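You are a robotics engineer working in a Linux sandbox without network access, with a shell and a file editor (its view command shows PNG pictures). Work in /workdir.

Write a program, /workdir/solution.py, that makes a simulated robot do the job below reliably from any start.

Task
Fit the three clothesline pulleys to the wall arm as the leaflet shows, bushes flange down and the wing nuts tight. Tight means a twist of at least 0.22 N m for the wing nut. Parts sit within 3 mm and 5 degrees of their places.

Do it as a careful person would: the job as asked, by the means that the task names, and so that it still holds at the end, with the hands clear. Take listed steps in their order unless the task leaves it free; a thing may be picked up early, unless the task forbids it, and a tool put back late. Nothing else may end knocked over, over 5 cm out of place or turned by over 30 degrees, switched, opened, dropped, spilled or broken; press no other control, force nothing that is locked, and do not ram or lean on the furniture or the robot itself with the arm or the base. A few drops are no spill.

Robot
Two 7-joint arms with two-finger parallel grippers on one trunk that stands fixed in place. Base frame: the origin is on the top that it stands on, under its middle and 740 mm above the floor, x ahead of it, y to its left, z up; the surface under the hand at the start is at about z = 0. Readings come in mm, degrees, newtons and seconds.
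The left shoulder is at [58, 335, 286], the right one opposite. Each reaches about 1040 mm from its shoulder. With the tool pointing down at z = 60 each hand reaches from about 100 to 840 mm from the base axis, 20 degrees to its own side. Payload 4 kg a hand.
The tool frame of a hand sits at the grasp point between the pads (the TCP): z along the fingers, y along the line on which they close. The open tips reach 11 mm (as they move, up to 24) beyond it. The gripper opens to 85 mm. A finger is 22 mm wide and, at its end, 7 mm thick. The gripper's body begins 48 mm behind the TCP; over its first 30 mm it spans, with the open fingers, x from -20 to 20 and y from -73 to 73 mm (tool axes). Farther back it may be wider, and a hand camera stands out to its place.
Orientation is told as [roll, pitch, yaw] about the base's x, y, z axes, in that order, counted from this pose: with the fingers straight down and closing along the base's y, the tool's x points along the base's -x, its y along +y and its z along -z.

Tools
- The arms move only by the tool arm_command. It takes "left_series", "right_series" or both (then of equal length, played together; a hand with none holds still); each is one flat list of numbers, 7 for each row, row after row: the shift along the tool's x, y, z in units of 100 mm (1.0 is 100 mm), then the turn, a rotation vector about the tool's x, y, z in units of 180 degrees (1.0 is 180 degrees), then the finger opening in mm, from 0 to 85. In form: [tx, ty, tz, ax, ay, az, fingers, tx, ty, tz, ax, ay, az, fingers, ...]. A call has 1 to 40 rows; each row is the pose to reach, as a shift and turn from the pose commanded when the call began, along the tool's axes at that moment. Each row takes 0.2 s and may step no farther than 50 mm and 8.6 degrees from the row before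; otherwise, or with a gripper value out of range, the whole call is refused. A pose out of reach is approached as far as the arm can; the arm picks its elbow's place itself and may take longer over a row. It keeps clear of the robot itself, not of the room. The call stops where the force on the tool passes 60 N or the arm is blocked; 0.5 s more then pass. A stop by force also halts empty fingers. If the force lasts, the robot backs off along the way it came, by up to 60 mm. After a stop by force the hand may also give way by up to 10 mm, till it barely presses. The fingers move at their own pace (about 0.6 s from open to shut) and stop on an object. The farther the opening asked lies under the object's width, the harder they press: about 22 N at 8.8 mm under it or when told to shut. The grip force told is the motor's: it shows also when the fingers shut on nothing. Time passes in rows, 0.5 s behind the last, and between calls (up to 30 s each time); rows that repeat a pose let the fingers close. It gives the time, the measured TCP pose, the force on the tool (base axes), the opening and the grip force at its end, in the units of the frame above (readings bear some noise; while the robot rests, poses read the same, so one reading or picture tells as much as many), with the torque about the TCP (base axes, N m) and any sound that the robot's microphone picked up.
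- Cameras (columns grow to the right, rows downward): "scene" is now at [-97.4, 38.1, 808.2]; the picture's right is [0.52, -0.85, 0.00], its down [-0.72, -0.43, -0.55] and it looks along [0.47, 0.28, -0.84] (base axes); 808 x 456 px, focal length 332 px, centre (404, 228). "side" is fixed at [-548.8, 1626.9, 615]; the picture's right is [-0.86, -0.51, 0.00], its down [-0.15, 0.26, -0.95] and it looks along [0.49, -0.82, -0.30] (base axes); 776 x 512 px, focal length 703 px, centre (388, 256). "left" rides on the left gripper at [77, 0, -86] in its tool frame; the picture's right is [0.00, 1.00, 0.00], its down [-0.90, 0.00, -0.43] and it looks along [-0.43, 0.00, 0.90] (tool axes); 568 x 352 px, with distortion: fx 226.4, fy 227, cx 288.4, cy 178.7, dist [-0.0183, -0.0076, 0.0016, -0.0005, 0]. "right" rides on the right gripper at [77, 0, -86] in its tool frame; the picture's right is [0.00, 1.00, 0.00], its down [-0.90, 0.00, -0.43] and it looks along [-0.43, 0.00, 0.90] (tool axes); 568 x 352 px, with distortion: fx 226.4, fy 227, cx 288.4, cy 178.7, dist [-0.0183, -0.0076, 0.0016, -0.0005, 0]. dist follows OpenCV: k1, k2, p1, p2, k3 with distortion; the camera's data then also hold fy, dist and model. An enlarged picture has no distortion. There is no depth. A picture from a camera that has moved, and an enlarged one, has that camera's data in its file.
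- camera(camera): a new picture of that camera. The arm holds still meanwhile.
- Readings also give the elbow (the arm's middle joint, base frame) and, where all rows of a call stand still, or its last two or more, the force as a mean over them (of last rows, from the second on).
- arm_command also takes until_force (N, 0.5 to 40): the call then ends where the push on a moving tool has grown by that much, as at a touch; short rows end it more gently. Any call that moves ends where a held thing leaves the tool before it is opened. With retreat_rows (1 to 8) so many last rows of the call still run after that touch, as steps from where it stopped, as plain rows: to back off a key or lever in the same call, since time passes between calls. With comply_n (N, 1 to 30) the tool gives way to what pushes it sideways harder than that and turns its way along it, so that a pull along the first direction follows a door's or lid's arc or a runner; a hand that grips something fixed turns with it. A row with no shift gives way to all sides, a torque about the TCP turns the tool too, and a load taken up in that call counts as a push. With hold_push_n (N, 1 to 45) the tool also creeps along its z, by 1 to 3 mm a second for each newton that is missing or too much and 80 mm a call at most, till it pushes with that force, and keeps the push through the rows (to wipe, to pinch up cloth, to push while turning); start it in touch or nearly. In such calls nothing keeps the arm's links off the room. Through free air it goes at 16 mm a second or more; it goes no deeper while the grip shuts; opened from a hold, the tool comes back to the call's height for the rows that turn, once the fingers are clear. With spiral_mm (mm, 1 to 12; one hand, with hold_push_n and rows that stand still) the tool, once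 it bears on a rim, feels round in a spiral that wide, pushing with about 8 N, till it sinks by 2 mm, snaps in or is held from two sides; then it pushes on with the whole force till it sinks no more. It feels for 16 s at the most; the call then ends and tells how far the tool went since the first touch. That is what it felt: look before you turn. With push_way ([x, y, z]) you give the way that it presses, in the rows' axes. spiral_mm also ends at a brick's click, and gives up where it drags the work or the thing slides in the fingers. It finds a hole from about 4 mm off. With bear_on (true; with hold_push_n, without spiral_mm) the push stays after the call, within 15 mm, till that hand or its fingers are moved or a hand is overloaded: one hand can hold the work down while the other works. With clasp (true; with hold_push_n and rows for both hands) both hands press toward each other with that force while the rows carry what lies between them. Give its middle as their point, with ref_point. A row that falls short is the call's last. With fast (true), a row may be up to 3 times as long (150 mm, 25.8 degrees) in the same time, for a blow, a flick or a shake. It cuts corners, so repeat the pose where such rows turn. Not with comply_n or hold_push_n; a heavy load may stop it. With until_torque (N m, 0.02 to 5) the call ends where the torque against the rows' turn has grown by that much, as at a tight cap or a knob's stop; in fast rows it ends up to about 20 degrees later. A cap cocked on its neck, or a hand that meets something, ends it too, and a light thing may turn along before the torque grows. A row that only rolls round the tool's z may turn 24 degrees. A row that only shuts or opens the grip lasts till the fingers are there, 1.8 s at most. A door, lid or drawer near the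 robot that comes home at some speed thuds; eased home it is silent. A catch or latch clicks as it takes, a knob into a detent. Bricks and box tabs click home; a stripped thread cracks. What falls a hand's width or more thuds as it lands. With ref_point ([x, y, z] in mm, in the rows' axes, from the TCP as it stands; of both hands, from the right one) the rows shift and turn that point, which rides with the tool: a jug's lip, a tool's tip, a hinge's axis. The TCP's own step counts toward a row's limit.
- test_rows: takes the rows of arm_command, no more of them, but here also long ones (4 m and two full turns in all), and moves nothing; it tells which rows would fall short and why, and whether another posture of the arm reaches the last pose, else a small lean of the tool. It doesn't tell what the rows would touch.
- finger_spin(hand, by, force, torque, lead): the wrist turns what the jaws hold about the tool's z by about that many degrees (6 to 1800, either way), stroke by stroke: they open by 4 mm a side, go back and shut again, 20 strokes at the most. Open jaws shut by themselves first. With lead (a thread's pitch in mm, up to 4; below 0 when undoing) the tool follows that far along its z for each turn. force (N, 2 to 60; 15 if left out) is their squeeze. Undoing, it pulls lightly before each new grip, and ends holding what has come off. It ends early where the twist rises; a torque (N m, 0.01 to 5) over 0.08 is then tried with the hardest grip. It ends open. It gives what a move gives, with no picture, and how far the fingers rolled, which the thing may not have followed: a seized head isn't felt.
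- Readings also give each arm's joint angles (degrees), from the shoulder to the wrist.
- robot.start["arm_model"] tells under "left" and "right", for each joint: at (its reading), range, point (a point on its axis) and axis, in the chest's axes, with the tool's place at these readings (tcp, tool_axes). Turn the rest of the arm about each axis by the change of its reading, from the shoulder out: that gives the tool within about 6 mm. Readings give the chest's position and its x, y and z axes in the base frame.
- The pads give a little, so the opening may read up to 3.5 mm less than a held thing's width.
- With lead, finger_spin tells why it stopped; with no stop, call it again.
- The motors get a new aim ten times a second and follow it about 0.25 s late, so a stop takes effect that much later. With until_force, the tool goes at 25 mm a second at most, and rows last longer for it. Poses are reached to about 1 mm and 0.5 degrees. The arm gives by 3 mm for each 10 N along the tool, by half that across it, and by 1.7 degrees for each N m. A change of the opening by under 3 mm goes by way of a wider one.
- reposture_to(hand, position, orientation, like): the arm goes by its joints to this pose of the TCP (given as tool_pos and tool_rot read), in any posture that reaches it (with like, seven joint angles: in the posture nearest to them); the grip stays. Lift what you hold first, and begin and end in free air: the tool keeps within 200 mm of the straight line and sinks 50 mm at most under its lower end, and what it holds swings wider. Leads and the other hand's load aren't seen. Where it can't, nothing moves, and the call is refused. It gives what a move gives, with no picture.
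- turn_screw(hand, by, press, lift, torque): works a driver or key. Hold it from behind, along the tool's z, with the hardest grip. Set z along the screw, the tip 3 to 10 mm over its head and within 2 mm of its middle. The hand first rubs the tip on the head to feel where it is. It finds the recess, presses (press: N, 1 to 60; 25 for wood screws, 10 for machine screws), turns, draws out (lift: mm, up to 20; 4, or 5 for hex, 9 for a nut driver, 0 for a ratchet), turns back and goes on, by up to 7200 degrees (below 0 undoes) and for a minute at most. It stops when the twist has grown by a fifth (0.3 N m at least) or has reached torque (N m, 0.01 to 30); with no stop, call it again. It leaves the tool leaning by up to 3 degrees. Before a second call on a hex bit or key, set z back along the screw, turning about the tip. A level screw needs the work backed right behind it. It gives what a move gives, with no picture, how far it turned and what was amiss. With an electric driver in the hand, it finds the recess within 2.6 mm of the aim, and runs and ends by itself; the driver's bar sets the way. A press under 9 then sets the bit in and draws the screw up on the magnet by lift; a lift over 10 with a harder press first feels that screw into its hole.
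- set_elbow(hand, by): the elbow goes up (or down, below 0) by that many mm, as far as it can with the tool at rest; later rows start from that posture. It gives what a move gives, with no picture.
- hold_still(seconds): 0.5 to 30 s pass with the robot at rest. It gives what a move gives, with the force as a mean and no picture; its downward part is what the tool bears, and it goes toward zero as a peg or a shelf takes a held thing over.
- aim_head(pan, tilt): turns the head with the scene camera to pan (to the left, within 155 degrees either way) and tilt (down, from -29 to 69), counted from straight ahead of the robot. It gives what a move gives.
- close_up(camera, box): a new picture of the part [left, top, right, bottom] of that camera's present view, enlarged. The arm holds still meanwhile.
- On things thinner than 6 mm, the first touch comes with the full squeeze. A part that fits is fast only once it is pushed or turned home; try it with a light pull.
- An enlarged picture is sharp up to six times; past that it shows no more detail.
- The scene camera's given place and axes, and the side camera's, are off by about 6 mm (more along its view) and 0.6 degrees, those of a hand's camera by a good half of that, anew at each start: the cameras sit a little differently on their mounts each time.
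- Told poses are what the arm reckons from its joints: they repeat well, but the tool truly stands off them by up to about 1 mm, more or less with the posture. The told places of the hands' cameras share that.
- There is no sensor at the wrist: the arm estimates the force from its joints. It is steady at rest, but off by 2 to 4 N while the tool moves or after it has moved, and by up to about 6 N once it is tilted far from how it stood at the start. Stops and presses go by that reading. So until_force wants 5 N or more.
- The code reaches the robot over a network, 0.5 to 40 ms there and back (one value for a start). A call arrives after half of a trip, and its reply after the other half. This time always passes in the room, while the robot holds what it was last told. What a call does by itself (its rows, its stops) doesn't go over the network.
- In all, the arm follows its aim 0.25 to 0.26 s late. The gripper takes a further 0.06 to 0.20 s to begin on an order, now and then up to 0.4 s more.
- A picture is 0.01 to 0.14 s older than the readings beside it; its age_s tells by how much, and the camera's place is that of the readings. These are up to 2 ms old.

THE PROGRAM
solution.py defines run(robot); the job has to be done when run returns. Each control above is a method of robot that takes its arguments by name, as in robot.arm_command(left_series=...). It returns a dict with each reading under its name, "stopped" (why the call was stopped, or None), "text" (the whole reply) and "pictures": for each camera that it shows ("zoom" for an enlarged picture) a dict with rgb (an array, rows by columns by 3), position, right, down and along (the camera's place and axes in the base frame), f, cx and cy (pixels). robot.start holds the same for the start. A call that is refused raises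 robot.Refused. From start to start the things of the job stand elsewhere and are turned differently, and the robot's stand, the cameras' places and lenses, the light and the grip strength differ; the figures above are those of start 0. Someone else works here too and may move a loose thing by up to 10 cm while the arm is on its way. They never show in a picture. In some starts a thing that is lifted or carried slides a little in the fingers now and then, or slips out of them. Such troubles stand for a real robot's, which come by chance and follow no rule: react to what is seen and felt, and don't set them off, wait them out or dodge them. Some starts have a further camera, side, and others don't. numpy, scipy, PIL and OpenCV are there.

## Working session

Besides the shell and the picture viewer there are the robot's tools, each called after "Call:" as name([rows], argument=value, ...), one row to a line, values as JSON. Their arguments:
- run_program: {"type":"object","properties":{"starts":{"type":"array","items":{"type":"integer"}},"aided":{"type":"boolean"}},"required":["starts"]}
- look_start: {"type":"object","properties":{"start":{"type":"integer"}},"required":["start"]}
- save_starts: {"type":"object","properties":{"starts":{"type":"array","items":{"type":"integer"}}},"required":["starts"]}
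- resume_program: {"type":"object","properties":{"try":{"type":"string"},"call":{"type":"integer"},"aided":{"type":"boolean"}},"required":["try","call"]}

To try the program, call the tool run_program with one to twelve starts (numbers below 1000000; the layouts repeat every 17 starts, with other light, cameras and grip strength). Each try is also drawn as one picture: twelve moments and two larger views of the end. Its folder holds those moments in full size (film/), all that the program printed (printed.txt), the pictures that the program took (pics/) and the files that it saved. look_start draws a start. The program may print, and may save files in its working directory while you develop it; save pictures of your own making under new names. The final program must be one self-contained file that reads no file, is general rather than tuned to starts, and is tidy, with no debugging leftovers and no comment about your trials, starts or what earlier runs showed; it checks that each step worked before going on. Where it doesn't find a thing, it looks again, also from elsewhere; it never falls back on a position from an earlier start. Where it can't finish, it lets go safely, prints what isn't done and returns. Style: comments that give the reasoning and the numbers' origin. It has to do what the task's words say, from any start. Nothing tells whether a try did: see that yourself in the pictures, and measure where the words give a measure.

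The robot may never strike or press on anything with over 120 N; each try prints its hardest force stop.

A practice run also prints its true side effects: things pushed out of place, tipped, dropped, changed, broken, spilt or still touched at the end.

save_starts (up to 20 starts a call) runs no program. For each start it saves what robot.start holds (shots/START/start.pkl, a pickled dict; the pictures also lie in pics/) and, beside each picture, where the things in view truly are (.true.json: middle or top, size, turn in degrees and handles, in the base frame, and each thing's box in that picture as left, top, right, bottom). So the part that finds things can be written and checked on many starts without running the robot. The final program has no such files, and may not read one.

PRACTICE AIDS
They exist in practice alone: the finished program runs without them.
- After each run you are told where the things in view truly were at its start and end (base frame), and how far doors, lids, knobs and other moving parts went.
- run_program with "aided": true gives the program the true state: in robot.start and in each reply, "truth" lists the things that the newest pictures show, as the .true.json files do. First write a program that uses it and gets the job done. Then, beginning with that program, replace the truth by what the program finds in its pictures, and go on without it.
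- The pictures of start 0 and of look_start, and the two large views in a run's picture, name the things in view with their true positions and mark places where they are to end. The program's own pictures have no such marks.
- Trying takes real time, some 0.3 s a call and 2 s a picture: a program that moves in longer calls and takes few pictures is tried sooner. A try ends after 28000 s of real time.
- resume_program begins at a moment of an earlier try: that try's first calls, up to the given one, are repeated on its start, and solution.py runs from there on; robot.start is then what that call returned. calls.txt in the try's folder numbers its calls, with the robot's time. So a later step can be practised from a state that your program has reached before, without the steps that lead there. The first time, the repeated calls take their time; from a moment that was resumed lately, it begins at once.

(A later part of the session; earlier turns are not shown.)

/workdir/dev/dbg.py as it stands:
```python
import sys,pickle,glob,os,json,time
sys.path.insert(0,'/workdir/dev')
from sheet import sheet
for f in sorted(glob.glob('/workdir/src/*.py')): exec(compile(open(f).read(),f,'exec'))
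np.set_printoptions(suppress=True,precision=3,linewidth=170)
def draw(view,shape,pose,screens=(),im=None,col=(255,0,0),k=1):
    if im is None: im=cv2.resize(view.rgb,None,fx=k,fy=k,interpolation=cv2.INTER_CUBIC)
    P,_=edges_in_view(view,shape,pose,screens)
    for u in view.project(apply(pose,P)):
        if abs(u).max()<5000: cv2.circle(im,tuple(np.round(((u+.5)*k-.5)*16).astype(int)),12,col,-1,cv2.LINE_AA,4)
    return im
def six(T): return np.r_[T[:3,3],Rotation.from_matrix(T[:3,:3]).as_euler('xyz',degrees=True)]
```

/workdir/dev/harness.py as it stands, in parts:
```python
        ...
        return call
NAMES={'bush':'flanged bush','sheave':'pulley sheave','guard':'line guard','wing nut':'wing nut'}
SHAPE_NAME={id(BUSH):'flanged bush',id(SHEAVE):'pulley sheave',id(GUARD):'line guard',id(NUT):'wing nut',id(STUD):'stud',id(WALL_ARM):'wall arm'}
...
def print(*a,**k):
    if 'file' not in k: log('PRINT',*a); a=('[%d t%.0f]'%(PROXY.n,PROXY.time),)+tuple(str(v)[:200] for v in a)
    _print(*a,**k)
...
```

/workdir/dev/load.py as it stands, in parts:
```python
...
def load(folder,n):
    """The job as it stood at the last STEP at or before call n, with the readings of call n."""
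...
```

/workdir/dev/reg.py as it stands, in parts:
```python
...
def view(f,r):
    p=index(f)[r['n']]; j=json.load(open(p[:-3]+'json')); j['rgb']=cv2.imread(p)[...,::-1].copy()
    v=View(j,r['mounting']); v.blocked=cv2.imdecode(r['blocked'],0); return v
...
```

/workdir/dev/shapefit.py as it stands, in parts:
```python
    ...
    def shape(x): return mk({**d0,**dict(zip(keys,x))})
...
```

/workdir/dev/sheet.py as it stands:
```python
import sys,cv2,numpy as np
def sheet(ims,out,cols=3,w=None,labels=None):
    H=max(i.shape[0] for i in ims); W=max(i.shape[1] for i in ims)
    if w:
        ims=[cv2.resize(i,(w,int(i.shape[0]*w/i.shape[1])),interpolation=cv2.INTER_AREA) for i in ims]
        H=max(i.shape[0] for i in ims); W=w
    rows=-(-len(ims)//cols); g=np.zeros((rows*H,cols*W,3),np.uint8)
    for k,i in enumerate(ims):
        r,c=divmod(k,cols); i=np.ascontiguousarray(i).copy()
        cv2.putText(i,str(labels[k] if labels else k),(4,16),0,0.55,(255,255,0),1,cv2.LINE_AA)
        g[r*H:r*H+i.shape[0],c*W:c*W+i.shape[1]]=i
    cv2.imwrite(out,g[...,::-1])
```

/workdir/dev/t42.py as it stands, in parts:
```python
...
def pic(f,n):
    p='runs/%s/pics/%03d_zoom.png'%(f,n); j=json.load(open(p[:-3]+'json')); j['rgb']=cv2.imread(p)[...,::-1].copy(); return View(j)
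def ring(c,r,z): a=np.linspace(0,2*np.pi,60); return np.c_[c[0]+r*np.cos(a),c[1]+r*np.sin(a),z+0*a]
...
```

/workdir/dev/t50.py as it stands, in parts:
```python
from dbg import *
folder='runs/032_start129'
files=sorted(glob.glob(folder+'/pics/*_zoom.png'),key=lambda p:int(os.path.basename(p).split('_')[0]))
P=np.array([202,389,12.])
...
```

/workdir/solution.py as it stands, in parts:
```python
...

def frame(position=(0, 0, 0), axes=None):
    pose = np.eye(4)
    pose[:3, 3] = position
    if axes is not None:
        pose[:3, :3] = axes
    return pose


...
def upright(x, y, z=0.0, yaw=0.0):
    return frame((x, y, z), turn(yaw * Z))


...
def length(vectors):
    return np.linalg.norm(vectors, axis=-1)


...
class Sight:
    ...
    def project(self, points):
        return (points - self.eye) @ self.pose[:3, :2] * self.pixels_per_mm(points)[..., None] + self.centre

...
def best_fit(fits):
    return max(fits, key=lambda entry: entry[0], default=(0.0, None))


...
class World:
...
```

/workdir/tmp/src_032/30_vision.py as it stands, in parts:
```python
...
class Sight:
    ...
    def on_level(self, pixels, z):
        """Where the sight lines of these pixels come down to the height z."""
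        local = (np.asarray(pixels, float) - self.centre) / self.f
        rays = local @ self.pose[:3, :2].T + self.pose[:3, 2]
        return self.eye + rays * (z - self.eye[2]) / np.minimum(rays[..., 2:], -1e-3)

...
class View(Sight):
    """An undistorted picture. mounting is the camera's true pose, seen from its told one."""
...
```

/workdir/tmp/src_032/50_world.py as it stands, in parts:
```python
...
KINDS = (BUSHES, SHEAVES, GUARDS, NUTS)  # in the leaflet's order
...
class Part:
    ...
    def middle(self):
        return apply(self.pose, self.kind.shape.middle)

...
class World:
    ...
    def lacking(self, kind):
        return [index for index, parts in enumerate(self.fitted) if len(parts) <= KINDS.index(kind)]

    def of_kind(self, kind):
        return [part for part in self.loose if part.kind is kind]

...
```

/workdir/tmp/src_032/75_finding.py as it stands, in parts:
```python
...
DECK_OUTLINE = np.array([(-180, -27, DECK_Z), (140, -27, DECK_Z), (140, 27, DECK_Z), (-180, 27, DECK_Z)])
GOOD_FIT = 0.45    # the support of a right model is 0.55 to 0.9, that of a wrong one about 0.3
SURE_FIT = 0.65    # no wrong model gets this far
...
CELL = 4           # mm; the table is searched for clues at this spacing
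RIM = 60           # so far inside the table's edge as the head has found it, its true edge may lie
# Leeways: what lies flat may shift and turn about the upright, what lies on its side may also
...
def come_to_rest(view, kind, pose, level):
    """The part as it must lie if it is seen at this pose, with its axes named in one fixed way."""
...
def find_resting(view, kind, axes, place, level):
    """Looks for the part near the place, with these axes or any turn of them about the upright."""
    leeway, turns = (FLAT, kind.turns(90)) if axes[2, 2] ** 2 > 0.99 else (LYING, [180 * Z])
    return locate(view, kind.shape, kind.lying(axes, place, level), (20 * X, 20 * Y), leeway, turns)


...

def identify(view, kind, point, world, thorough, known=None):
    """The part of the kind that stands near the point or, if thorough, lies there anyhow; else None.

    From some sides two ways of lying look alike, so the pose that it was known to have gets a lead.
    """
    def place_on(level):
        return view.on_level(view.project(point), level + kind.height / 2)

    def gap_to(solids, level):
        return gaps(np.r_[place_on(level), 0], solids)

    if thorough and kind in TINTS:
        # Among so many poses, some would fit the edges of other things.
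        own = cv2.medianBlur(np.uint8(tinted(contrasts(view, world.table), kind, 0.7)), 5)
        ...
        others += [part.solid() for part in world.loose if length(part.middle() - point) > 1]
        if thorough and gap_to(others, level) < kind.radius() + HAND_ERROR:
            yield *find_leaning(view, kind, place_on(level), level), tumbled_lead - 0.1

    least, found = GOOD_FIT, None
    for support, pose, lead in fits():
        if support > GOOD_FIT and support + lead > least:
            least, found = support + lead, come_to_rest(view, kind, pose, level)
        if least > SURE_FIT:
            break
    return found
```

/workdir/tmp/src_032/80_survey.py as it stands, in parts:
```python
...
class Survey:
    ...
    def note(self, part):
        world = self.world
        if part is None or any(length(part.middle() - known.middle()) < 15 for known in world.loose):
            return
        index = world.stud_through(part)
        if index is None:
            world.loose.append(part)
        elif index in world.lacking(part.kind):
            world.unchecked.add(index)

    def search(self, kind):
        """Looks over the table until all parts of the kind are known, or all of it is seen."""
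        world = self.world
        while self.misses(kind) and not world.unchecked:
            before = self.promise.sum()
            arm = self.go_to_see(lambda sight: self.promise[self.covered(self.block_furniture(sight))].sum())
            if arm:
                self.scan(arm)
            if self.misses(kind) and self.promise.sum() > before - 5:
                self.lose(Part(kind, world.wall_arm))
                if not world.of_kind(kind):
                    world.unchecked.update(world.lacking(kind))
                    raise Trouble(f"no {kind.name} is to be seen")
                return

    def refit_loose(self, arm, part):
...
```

View /workdir/tmp/t50.png

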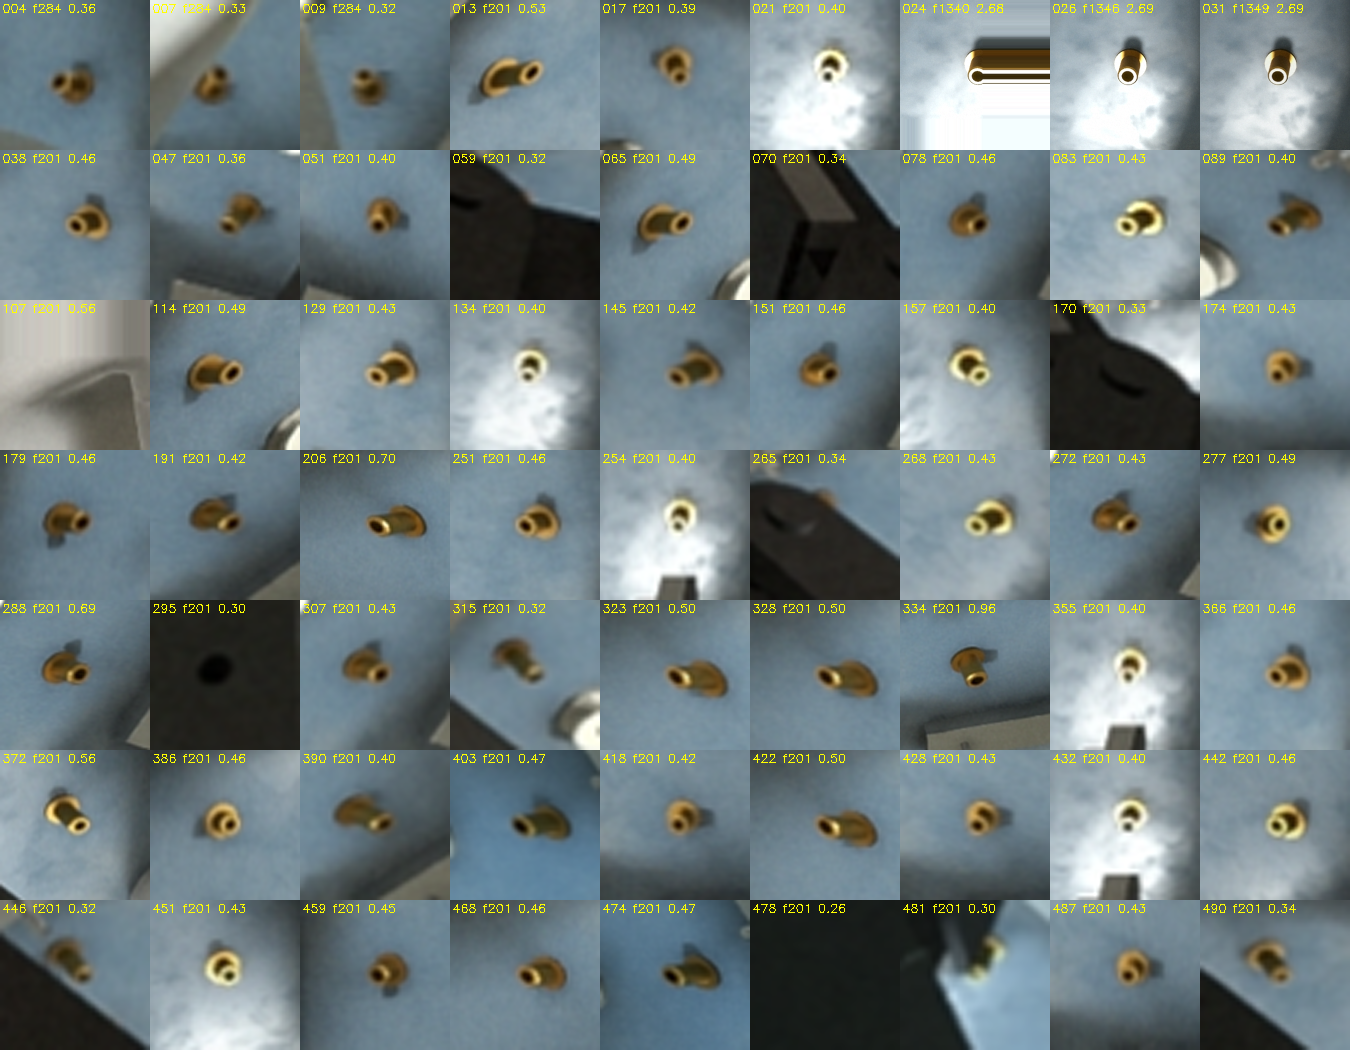

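```bash
cd /workdir && sed -n 1,125p src/50_world.py; sed -n '/^class Camera/,/^class Arm/p' src/60_robot.py
```

```text
# ---------------------------------------------------------------------------
# What is known of the things on the table, and how near the robot comes to them.
# ---------------------------------------------------------------------------


# A way to hold a part: its width across the pads, the points between them that they should
# cover, the turn of the line on which they close from the part's y, and the height in the
# part's frame that the fingers stay above.
Hold = namedtuple("Hold", "width touch yaw floor_z", defaults=(0, -np.inf))
TIP_GAP = 1.2  # the tool stands off its told pose by up to 1 mm


@dataclass(frozen=True, eq=False)
class Kind:
    name: str
    shape: Shape
    half: tuple      # the half sizes of its footprint along x and y, inside the rounding
    rounding: float
    height: float
    period: float    # the turn about its bore that leaves it the same; 0 if it is round
    seat_z: float    # the height of its base when it has been put on its stud
    holds: tuple     # the first is the usual one, the others serve where it lies awkwardly
    rests: tuple     # its axes as it can lie on a table: upright, on its side, and in other ways
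    slack: float     # set down with up to this tilt, it rocks onto its base

    def yaws(self):
        """The turns about its bore that leave it the same."""
        return np.arange(0, 360, self.period or 15)

    def radius(self):
        return np.hypot(*self.half) + self.rounding

    def turns(self, angle):
        """The turn about the upright that a search has to cover."""
        return [angle * Z] if self.period else []

    def lying(self, axes, place, level=0.0):
        """Its pose with these axes, with its lowest point on the level and its middle over the place."""
        return frame((*(place - axes @ self.shape.middle)[:2], level - (self.shape.corners @ axes[2]).min()), axes)

    def balls(self):
        radius = min(self.half) + self.rounding
        end = Y * (max(self.half) + self.rounding - radius)
        return np.vstack([balls_along(z * Z - end, z * Z + end, radius)
                          for z in (min(radius, self.height / 2), max(self.height - radius, self.height / 2))])

    def grip(self, hold, lean, ups=(Z,)):
        """The load of a hand that leans about its closing line; None if the pads would miss it.

        ups are the directions, in the part's frame, that point up where it is taken and left:
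        the finger tips keep TIP_GAP off the table there, and the rest of the hand must clear it too.
        Short of that the pads cover the hold's points as well as may be. They reach up to 12 mm
        past them, so that a part that slides in the fingers is still held.
        """
        axes = turn(hold.yaw * Z) @ turn(lean * Y) @ FINGERS_DOWN
        offsets = grid(0.5, 14 * X, 20 * Z)
        tips = np.mean(hold.touch, 0) + offsets @ axes.T
        outside = (hold.width + FINGER_SPARE) / 2 + FINGER_THICKNESS
        fingers = np.array(list(itertools.product((-PAD_HALF_WIDTH, PAD_HALF_WIDTH), (-outside, outside), (0, -35))))
        corners = tips[:, None] + fingers @ axes.T
        allowed = corners[..., 2].min(1) >= hold.floor_z
        tables = [(up, (self.shape.corners @ up).min()) for up in ups]
        for up, level in tables:
            allowed &= (corners @ up).min(1) >= level + TIP_GAP - 1e-6
        x, _, z = np.moveaxis((hold.touch - tips[:, None]) @ axes, -1, 0)
        cover = np.clip(np.minimum(1.4 * (PAD_HALF_WIDTH - np.abs(x)), -z), 0, 12).mean(1) * allowed
        best = np.argmax(cover - 0.02 * length(offsets))
        tool = frame(tips[best] - tip_reach(hold.width) * axes[:, 2], axes)
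        hand = hand_balls(hold.width + FINGER_SPARE)
        clear = all((apply(tool, hand[:, :3]) @ up - hand[:, 3]).min() > level + 0.5 for up, level in tables)
        return Load(self, inverse(tool), hold.width) if clear and cover[best] >= 1.5 else None


def on_bore(*heights):
    return np.outer(heights, Z)


def tipped(angle, roll=0):
    """The axes of a part that is rolled about its bore and then tipped over."""
    return turn(angle * Y) @ turn(roll * Z)


# The flange lies on the deck and the sheave on the flange (3 mm); the guard's plate lies on the
# bush (24 mm). A nut first rests on the stud's chamfer. A bush is held by its barrel or flange,
# a sheave by both rims, a guard by its legs or across its plate, and a nut by its wing tips or
# hub. The rests are the faces of each shape's hull on which it would not topple, and the slack
# is 0.6 of the tilt at which it would.
BUSHES = Kind("bush", BUSH, (0, 0), 12, 24, 0, DECK_Z,
              (Hold(15, on_bore(13, 18, 23), floor_z=5), Hold(24, on_bore(1.5))),
              (tipped(0), tipped(103), tipped(180)), 30)
SHEAVES = Kind("sheave", SHEAVE, (0, 0), 24, 18, 0, DECK_Z + 3,
               (Hold(48, on_bore(3, 16)),),
               (tipped(0), tipped(90)), 40)
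GUARDS = Kind("guard", GUARD, (14, 31.5), 0, 36, 180, DECK_Z + 24 - 31.4,
              (Hold(63, grid(8, 8 * X, 8 * Z) * (0.6, 1, 1) + 26 * Z), Hold(28, grid(5, 5 * Y) + 33 * Z, yaw=90)),
              (tipped(0), tipped(90), tipped(180), tipped(90, 90)), 16)
NUTS = Kind("wing nut", NUT, (0, 11), 10, 22, 180, STUD_TOP_Z - 2.5,
            (Hold(41, on_bore(14, 18)), Hold(18, on_bore(4, 9), yaw=90)),
            (tipped(0), tipped(120), tipped(99, 10), tipped(99, -10), tipped(49, 90)), 30)
KINDS = (BUSHES, SHEAVES, GUARDS, NUTS)  # in the leaflet's order
NUT_TIGHT_Z = GUARDS.seat_z + GUARDS.height
PITCH = 1.25  # of the M8 studs

TABLE_HALF = (400, 700)
# The leaflet's board leans back by 145 mm over its height of 262 mm; its prop ends at 193 mm.
LEAFLET_HALF_WIDTH, LEAFLET_TOP, LEAFLET_DEPTH = 210, np.array([145.0, 0.0, 262.0]), 193
# Nothing that lies on the table, wherever it may be put, is higher than the wall plate.
CLUTTER_Z = 82
# How far off a camera may place a thing, from its told errors and its distance to the table.
HEAD_ERROR, HAND_ERROR = 45.0, 10.0


@dataclass(eq=False)
class Part:
    kind: Kind
    pose: np.ndarray

    def middle(self):
        return apply(self.pose, self.kind.shape.middle)

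    def stands(self):
        """Whether it stands upright on the table."""
        return tilt(self.pose) < 1 and self.pose[2, 3] < 1

    def screen(self):
```

```bash
cd /workdir && cat > dev/t51.py <<'EOF'
from dbg import *
folder='runs/032_start129'
def pic(n):
    p=folder+'/pics/%03d_zoom.png'%n
    j=json.load(open(p[:-3]+'json')); j['rgb']=cv2.imread(p)[...,::-1].copy(); return j
ims=[]
for n in range(21,34):
    try: v=View(pic(n))
    except Exception as e: continue
    c=v.on_level((v.size-1)/2,8)
    res=[]
    im=v.rgb.copy()
    if v.f>500:
        for kind in KINDS:
            place=v.on_level((v.size-1)/2,kind.height/2)
            s,p=find_resting(v,kind,kind.rests[0],place,0)
            res.append('%s %.2f %s'%(kind.name,s,p[:2,3].round()))
    print(n,int(v.f),c.round(),res)
    im=cv2.resize(im,(400,int(400*im.shape[0]/im.shape[1]))); cv2.putText(im,str(n),(3,14),0,.5,(255,0,0),1)
    t=np.zeros((260,400,3),np.uint8); t[:min(260,len(im))]=im[:260]; ims.append(t)
while len(ims)%4: ims.append(0*ims[0])
cv2.imwrite('tmp/t51.png',np.vstack([np.hstack(ims[k:k+4]) for k in range(0,len(ims),4)])[...,::-1])
EOF
python3 dev/t51.py
```

```text
21 200 [215. 344.   8.] []
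22 1178 [451. 539.   8.] ['bush 0.78 [445. 532.]', 'sheave 0.15 [447. 538.]', 'guard 0.34 [444. 528.]', 'wing nut 0.40 [446. 537.]']
23 1344 [112. 461.   8.] ['bush 0.84 [108. 461.]', 'sheave 0.18 [115. 476.]', 'guard 0.39 [116. 458.]', 'wing nut 0.48 [100. 464.]']
24 1340 [236. 486.   8.] ['bush 0.30 [239. 479.]', 'sheave 0.66 [236. 481.]', 'guard 0.23 [245. 472.]', 'wing nut 0.34 [234. 483.]']
25 1315 [326. 119.   8.] ['bush 0.32 [325. 124.]', 'sheave 0.65 [324. 121.]', 'guard 0.26 [329. 132.]', 'wing nut 0.38 [322. 119.]']
26 1346 [209. 387.   8.] ['bush 0.82 [206. 386.]', 'sheave 0.13 [212. 368.]', 'guard 0.43 [211. 384.]', 'wing nut 0.44 [200. 387.]']
27 1336 [145. 557.   8.] ['bush 0.37 [142. 545.]', 'sheave 0.64 [137. 548.]', 'guard 0.26 [152. 538.]', 'wing nut 0.33 [134. 551.]']
28 1010 [449. -99.   8.] ['bush 0.12 [448. -80.]', 'sheave 0.11 [449. -82.]', 'guard 0.12 [458. -65.]', 'wing nut 0.17 [450. -79.]']
29 1260 [275. -57.   8.] ['bush 0.19 [272. -40.]', 'sheave 0.11 [272. -51.]', 'guard 0.62 [277. -33.]', 'wing nut 0.20 [289. -55.]']
30 1006 [460. -76.   8.] ['bush 0.15 [446. -53.]', 'sheave 0.09 [458. -56.]', 'guard 0.60 [444. -44.]', 'wing nut 0.15 [473. -62.]']
31 1348 [212. 386.   8.] ['bush 0.83 [206. 386.]', 'sheave 0.12 [213. 368.]', 'guard 0.40 [211. 384.]', 'wing nut 0.45 [200. 387.]']
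32 1213 [415.  56.   8.] ['bush 0.23 [408.  67.]', 'sheave 0.09 [401.  49.]', 'guard 0.21 [408.  73.]', 'wing nut 0.63 [408.  60.]']
```

View /workdir/tmp/t51.png

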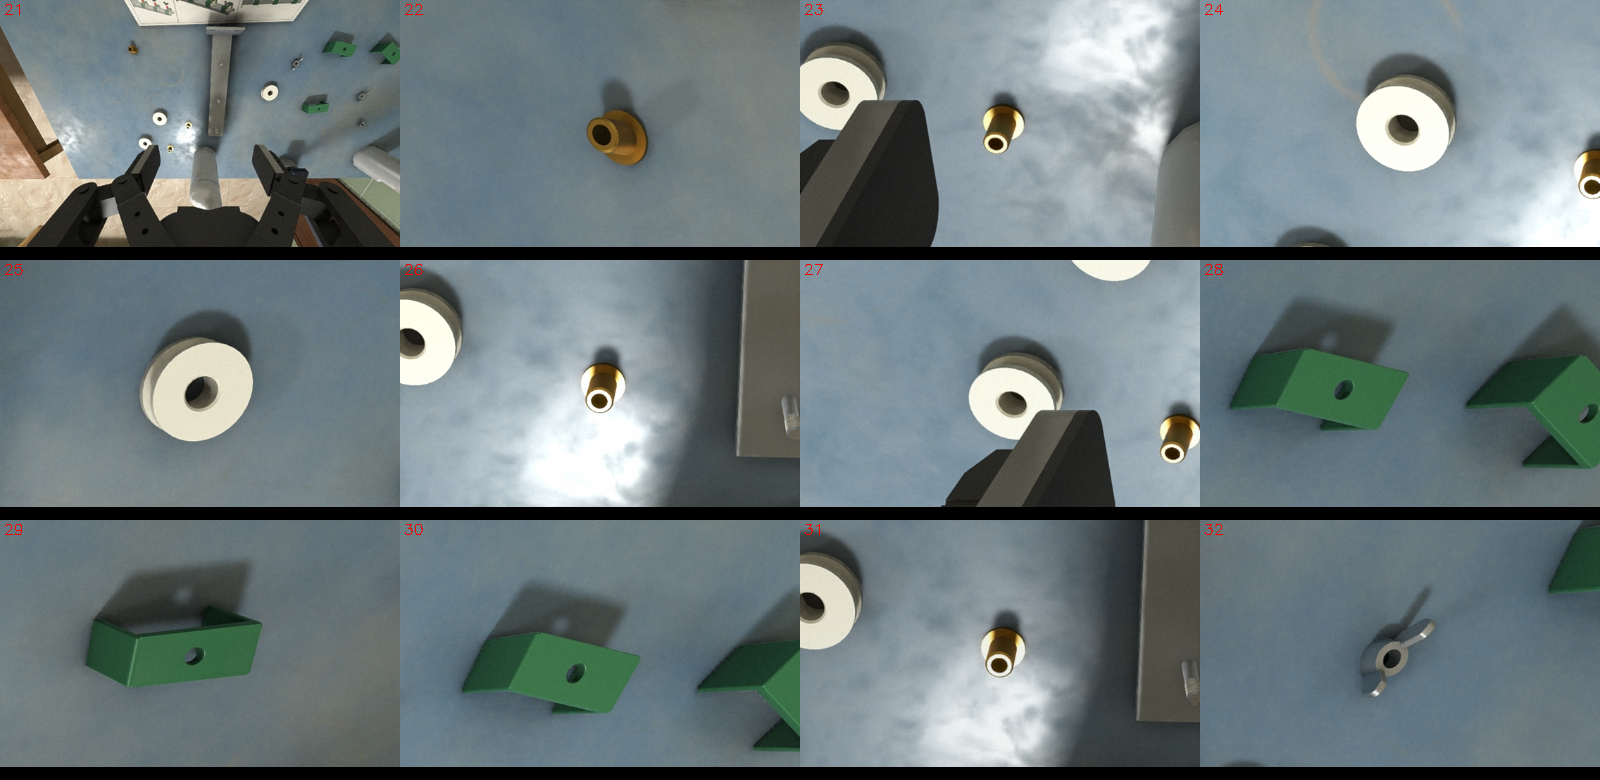

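```bash
cd /workdir && cat > dev/t52.py <<'EOF'
from dbg import *
folder='runs/032_start129'
ims=[]
for p in sorted(glob.glob(folder+'/pics/*_zoom.png'),key=lambda p:int(os.path.basename(p).split('_')[0])):
    n=int(os.path.basename(p).split('_')[0])
    if not 33<=n<=132: continue
    j=json.load(open(p[:-3]+'json')); j['rgb']=cv2.imread(p)[...,::-1].copy(); v=View(j)
    if v.f<250: continue
    c=v.on_level((v.size-1)/2,8)
    im=cv2.resize(v.rgb,(280,int(280*v.rgb.shape[0]/v.rgb.shape[1]))); cv2.putText(im,'%d %s z%.0f'%(n,c[:2].round(),v.eye[2]),(3,14),0,.5,(255,0,0),1)
    t=np.zeros((175,280,3),np.uint8); t[:min(175,len(im))]=im[:175]; ims.append(t)
while len(ims)%5: ims.append(0*ims[0])
cv2.imwrite('tmp/t52.png',np.vstack([np.hstack(ims[k:k+5]) for k in range(0,len(ims),5)])[...,::-1])
EOF
python3 dev/t52.py; nproc; sed -n '/^class HandCamera/,/^class Arm/p;/^class Camera/,/^class Arm/p' src/60_robot.py; grep -n "^class" src/*.py
```

```text
2
class HandCamera:
    """Takes enlarged pictures only, as these have no distortion."""

    def __init__(self, arm):
        self.arm = arm
        self.first = View(arm.link.robot.start["pictures"][arm.hand])
        self.on_hand = inverse(arm.pose()) @ self.first.told
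        self.mounting = np.eye(4)
        self.calibrated = False

    def sight(self, tool_pose):
        return Sight(tool_pose @ self.on_hand @ self.mounting, self.first.f, self.first.centre, self.first.size)

    def cut(self, middle, zoom):
        """A picture of the view about this pixel. Beyond six times it would get no sharper."""
        self.arm.settle()
        extent = np.round(self.first.size / np.clip(zoom, 1, 6))
        low = np.clip(np.round(middle - extent / 2), 0, self.first.size - extent)
        reply = self.arm.link.call("close_up", camera=self.arm.hand, box=[int(v) for v in (*low, *(low + extent))])
        return View(reply["pictures"]["zoom"], self.mounting)

    def whole(self):
        return self.cut(self.first.centre, 1)

    def around(self, point, radius):
        sight = self.sight(self.arm.pose())
        return self.cut(sight.project(point), sight.size[1] / (2 * radius * sight.pixels_per_mm(point)))


class Arm:
src/20_shapes.py:21:class Turned:
src/20_shapes.py:46:class Slab:
src/20_shapes.py:91:class Shape:
src/20_shapes.py:121:class Placed:
src/30_vision.py:10:class Sight:
src/30_vision.py:60:class View(Sight):
src/50_world.py:14:class Kind:
src/50_world.py:114:class Part:
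src/50_world.py:134:class Load(Part):
src/50_world.py:175:class World:
src/60_robot.py:6:class Trouble(Exception):
src/60_robot.py:10:class Refusal(Trouble):
src/60_robot.py:14:class Shortfall(Trouble):
src/60_robot.py:18:class Link:
src/60_robot.py:34:class HandCamera:
src/60_robot.py:63:class Arm:
src/70_moves.py:50:class Mover:
src/80_survey.py:8:class Survey:
src/90_job.py:33:class Planner:
src/90_job.py:198:class Job:
```

View /workdir/tmp/t52.png

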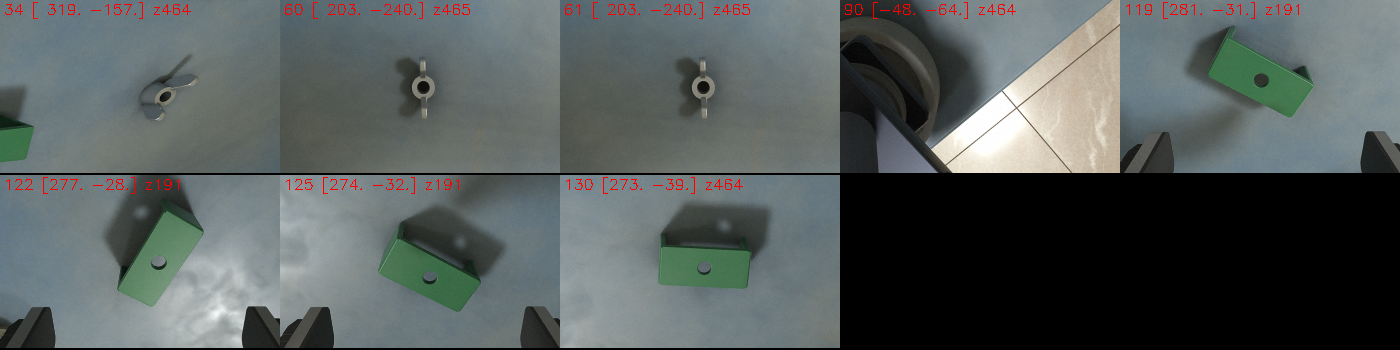

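```bash
cd /workdir && python3 - <<'EOF'
import re
p='src/75_finding.py'; s=open(p).read()
old='''def identify(view, kind, point, world, thorough, known=None):
    """The part of the kind that stands near the point or, if thorough, lies there anyhow; else None.

    From some sides two ways of lying look alike, so the pose that it was known to have gets a lead.
    """
'''
new='''def best_kind(view, part, support, kinds):
    """The part, or one of another of these kinds that stands in its place and fits the picture better.

    Glare takes a bush's tint away, and its rings then bear out a nut's hub fairly well.
    """
    fits = [(support, part)]
    for kind in kinds:
        if kind is not part.kind:
            place = view.on_level(view.project(part.middle()), kind.height / 2)
            rival_support, pose = find_resting(view, kind, kind.rests[0], place, 0)
            rival = come_to_rest(view, kind, pose, 0)
            if length(rival.middle() - part.middle()) < SAME_PLACE:
                fits.append((rival_support, rival))
    return best_fit(fits)[1]


def identify(view, kind, point, world, thorough, known=None):
    """The part of the kind that stands near the point or, if thorough, lies there anyhow; else None.

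    From some sides two ways of lying look alike, so the pose that it was known to have gets a lead.
    A part that was not known before may turn out to be of another kind.
    """
'''
assert old in s; s=s.replace(old,new)
old='''        if least > SURE_FIT:
            break
    return found
'''
new='''        if least > SURE_FIT:
            return found
    if found and known is None and not on_deck:
        return best_kind(view, found, least, filter(world.lacking, KINDS))
    return found
'''
assert old in s; s=s.replace(old,new)
old='''RIM = 60 '''
new='''SAME_PLACE = 15    # mm; the middles of two parts cannot be as near as this
RIM = 60 '''
assert old in s; s=s.replace(old,new,1)
s=s.replace("# the support of a right model is 0.55 to 0.9, that of a wrong one about 0.3","# the support of a right model is 0.55 to 0.9, that of a wrong one mostly 0.3")
open(p,'w').write(s)
p='src/80_survey.py'; s=open(p).read()
old="length(part.middle() - known.middle()) < 15 for known"
assert old in s; s=s.replace(old,"length(part.middle() - known.middle()) < SAME_PLACE for known")
old='''                if not world.of_kind(kind):
                    world.unchecked.update(world.lacking(kind))
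'''
new='''                if not world.of_kind(kind):
                    # It may sit on a stud, or lie where the record wrongly has some other part.
                    world.unchecked.update(world.lacking(kind))
                    world.loose = []
'''
assert old in s; s=s.replace(old,new)
open(p,'w').write(s)
EOF
cat src/*.py > solution.py; awk 'length>120' solution.py; python3 -m pyflakes solution.py; diff tmp/final_032.py solution.py; sed -n 170,238p src/50_world.py; ls shots/3 shots/3/pics 2>/dev/null; python3 -c "
import json,glob
print(open(glob.glob('shots/3/**/*scene.true.json',recursive=True)[0]).read()[:500])"
```

```text
1336c1336
< GOOD_FIT = 0.45    # the support of a right model is 0.55 to 0.9, that of a wrong one about 0.3
---
> GOOD_FIT = 0.45    # the support of a right model is 0.55 to 0.9, that of a wrong one mostly 0.3
1344a1345
> SAME_PLACE = 15    # mm; the middles of two parts cannot be as near as this
1467a1469,1484
> def best_kind(view, part, support, kinds):
>     """The part, or one of another of these kinds that stands in its place and fits the picture better.
> 
>     Glare takes a bush's tint away, and its rings then bear out a nut's hub fairly well.
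>     """
>     fits = [(support, part)]
>     for kind in kinds:
>         if kind is not part.kind:
>             place = view.on_level(view.project(part.middle()), kind.height / 2)
>             rival_support, pose = find_resting(view, kind, kind.rests[0], place, 0)
>             rival = come_to_rest(view, kind, pose, 0)
>             if length(rival.middle() - part.middle()) < SAME_PLACE:
>                 fits.append((rival_support, rival))
>     return best_fit(fits)[1]
> 
> 
1471a1489
>     A part that was not known before may turn out to be of another kind.
1505c1523,1525
<             break
---
>             return found
>     if found and known is None and not on_deck:
>         return best_kind(view, found, least, filter(world.lacking, KINDS))
1688c1708
<         if part is None or any(length(part.middle() - known.middle()) < 15 for known in world.loose):
---
>         if part is None or any(length(part.middle() - known.middle()) < SAME_PLACE for known in world.loose):
1706a1727
>                     # It may sit on a stud, or lie where the record wrongly has some other part.
1707a1729
>                     world.loose = []
    distances = cdist(balls[..., :3].reshape(-1, 3), others[:, :3]) - others[:, 3]
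    return distances.min(1, initial=np.inf).reshape(balls.shape[:-1]) - balls[..., 3]


@dataclass
class World:
    table: np.ndarray = None    # its middle, with x toward the wall behind the leaflet
    leaflet: np.ndarray = None  # the middle of its lower edge, with x toward its back
    doubt: float = HEAD_ERROR   # how far off the leaflet may be
    wall_arm: np.ndarray = None
    wall_arm_sure: bool = False
    slid: np.ndarray = field(default_factory=lambda: 0 * X)  # how far the robot has moved the wall arm
    loose: list = field(default_factory=list)
    fitted: tuple = field(default_factory=lambda: ([], [], []))  # each stud's parts, in its frame
    unchecked: set = field(default_factory=set)                  # studs that may hold one part more
    tight: set = field(default_factory=set)

    def stud(self, index, z=0.0):
        return self.wall_arm @ frame((STUD_X[index], 0, z))

    def stud_through(self, part):
        """The stud that the part is on, or None."""
        return next((index for index in range(3) if apart(self.stud(index), part.pose) < 10), None)

    def stack(self, index):
        return [Part(part.kind, self.stud(index) @ part.pose) for part in self.fitted[index]]

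    def stacks(self):
        return [part for index in range(3) for part in self.stack(index)]

    def assembly(self):
        """The shape of the wall arm with all that is fitted to it."""
        return Shape(*WALL_ARM.solids, *[Placed(part.kind.shape, shifted(part.pose, x * X))
                                         for x, parts in zip(STUD_X, self.fitted) for part in parts])

    def next_kind(self, index):
        return KINDS[len(self.fitted[index])]

    def lacking(self, kind):
        return [index for index, parts in enumerate(self.fitted) if len(parts) <= KINDS.index(kind)]

    def of_kind(self, kind):
        return [part for part in self.loose if part.kind is kind]

    def leaflet_solids(self, margin=0.0):
        wide = (-LEAFLET_HALF_WIDTH - margin, LEAFLET_HALF_WIDTH + margin)
        board = self.leaflet @ frame(axes=turn(Y * angle_between(LEAFLET_TOP, Z)))
        return [solid(board, (-margin, 20), wide, (-margin, length(LEAFLET_TOP) + margin)),
                solid(self.leaflet, (LEAFLET_TOP[0] / 2, LEAFLET_DEPTH + margin), wide, (0, LEAFLET_TOP[2] / 2))]

    def room_solids(self):
        """The leaflet, and the walls along the table's back and its right end."""
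        far, (deep, wide) = 2000, np.subtract(TABLE_HALF, HEAD_ERROR)
        return self.leaflet_solids(self.doubt) + [solid(self.table, (deep, far), (-far, far), (0, far)),
                                                  solid(self.table, (-far, far), (-far, -wide), (0, far))]

    def wall_arm_solids(self, but_stud=None):
        """The deck first, then all that rises above it."""
        solids = [solid(self.wall_arm, (-180, 140), (-27, 27), (0, DECK_Z)),
                  solid(self.wall_arm, (-185, -180), (-45, 45), (0, 80))]
        for index in set(range(3)) - {but_stud}:
            solids += [solid(self.stud(index), (0, 0), (0, 0), (0, STUD_TOP_Z), 4)]
            solids += [part.solid() for part in self.stack(index)]
        return solids

    def clutter_solids(self, but_part=None, but_stud=None):
        return self.wall_arm_solids(but_stud) + [part.solid() for part in self.loose if part is not but_part]


shots/3:
pics
start.pkl

shots/3/pics:
000_left.json
000_left.png
000_left.true.json
000_right.json
000_right.png
000_right.true.json
000_scene.json
000_scene.png
000_scene.true.json
000_side.json
000_side.png
000_side.true.json
{"time_s": 0.0, "things": [{"name": "wall arm", "centre": [228.0, 127.0, 40.0], "size": [325.0, 90.0, 80.0], "yaw": -5.0, "tilt": 0, "foot_top_z": [0.0, 80.0], "box": [334, 155, 409, 287]}, {"name": "flanged bush", "centre": [466.0, 221.0, 12.0], "size": [24.0, 24.0, 24.0], "yaw": 86.0, "tilt": 0, "foot_top_z": [0.0, 24.0], "box": [359, 122, 369, 133]}, {"name": "pulley sheave", "centre": [251.0, 316.0, 9.0], "size": [48.0, 46.0, 18.0], "yaw": -50.0, "tilt": 0, "foot_top_z": [0.0, 18.0], "box": 
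python3.13: No module named pyflakes
```

```bash
cd /workdir && sed -i 's/^SAME_PLACE = 15 .*/SAME_PLACE = 15    # mm; two finds whose middles are so near each other are one thing/' src/75_finding.py && cat src/*.py > solution.py && cat > dev/t53.py <<'EOF'
from dbg import *
NAMES={'bush':'flanged bush','sheave':'pulley sheave','guard':'line guard','wing nut':'wing nut'}
for k in map(int,sys.argv[1:]):
    folder='runs/032_start%d'%k
    things=[t for p in glob.glob('shots/%d/pics/*.true.json'%(k%17)) for t in json.load(open(p))['things'] if t['name'] in NAMES.values()]
    world=World(table=upright(300,150,0,0),leaflet=upright(2000,0,0,0),wall_arm=upright(-2000,0,0,0))
    out=[];t0=time.time()
    for p in sorted(glob.glob(folder+'/pics/*_zoom.png'),key=lambda p:int(os.path.basename(p).split('_')[0]))[:26]:
        j=json.load(open(p[:-3]+'json'))
        if j['f']<500 or j['position'][2]<290: continue
        j['rgb']=cv2.imread(p)[...,::-1].copy(); v=View(j)
        c=v.on_level((v.size-1)/2,10)
        t=min(things,key=lambda t:length(np.subtract(t['centre'][:2],c[:2])))
        if length(np.subtract(t['centre'][:2],c[:2]))>30: continue
        for kind in KINDS:
            point=v.on_level((v.size-1)/2,.7*kind.height)
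            s,_=find_resting(v,kind,kind.rests[0],v.on_level(v.project(point),kind.height/2),0)
            if s<=GOOD_FIT: continue
            r=identify(v,kind,point,world,False)
            own=NAMES[kind.name]==t['name']; ok=r is not None and NAMES[r.kind.name]==t['name']
            out.append(ok)
            if not own or not ok: print(k,os.path.basename(p),'true',t['name'],'asked',kind.name,'%.2f'%s,'->',r and r.kind.name)
    print(k,'right',sum(out),'of',len(out),'%.0fs'%(time.time()-t0),flush=True)
EOF
(timeout 400 python3 dev/t53.py 129 126 127 128 130 131 > tmp/t53a.txt 2>&1 &) ; timeout 400 python3 dev/t53.py 132 133 134 135 136 137 > tmp/t53b.txt 2>&1; sleep 15; cat tmp/t53a.txt tmp/t53b.txt
```

```text
129 023_zoom.png true flanged bush asked wing nut 0.48 -> bush
129 right 13 of 13 31s
126 025_zoom.png true flanged bush asked wing nut 0.48 -> bush
126 026_zoom.png true flanged bush asked wing nut 0.54 -> bush
126 027_zoom.png true flanged bush asked wing nut 0.46 -> bush
126 right 15 of 15 29s
127 right 10 of 10 21s
128 021_zoom.png true flanged bush asked wing nut 0.47 -> bush
128 022_zoom.png true flanged bush asked wing nut 0.55 -> bush
128 039_zoom.png true flanged bush asked wing nut 0.47 -> bush
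128 right 16 of 16 34s
130 025_zoom.png true flanged bush asked wing nut 0.48 -> bush
130 right 9 of 9 18s
131 022_zoom.png true flanged bush asked wing nut 0.48 -> bush
131 023_zoom.png true flanged bush asked wing nut 0.49 -> bush
131 right 12 of 12 25s
132 022_zoom.png true flanged bush asked wing nut 0.48 -> bush
132 right 12 of 12 27s
133 028_zoom.png true flanged bush asked wing nut 0.50 -> bush
133 029_zoom.png true flanged bush asked wing nut 0.50 -> bush
133 030_zoom.png true flanged bush asked wing nut 0.46 -> bush
133 right 12 of 12 22s
134 022_zoom.png true flanged bush asked wing nut 0.50 -> bush
134 023_zoom.png true flanged bush asked wing nut 0.50 -> bush
134 024_zoom.png true flanged bush asked wing nut 0.49 -> bush
134 right 11 of 11 20s
135 022_zoom.png true flanged bush asked wing nut 0.47 -> bush
135 023_zoom.png true flanged bush asked wing nut 0.47 -> bush
135 right 13 of 13 26s
136 025_zoom.png true flanged bush asked wing nut 0.50 -> bush
136 026_zoom.png true flanged bush asked wing nut 0.46 -> bush
136 right 13 of 13 29s
137 037_zoom.png true flanged bush asked wing nut 0.46 -> bush
137 038_zoom.png true flanged bush asked wing nut 0.47 -> bush
137 right 13 of 13 25s
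```

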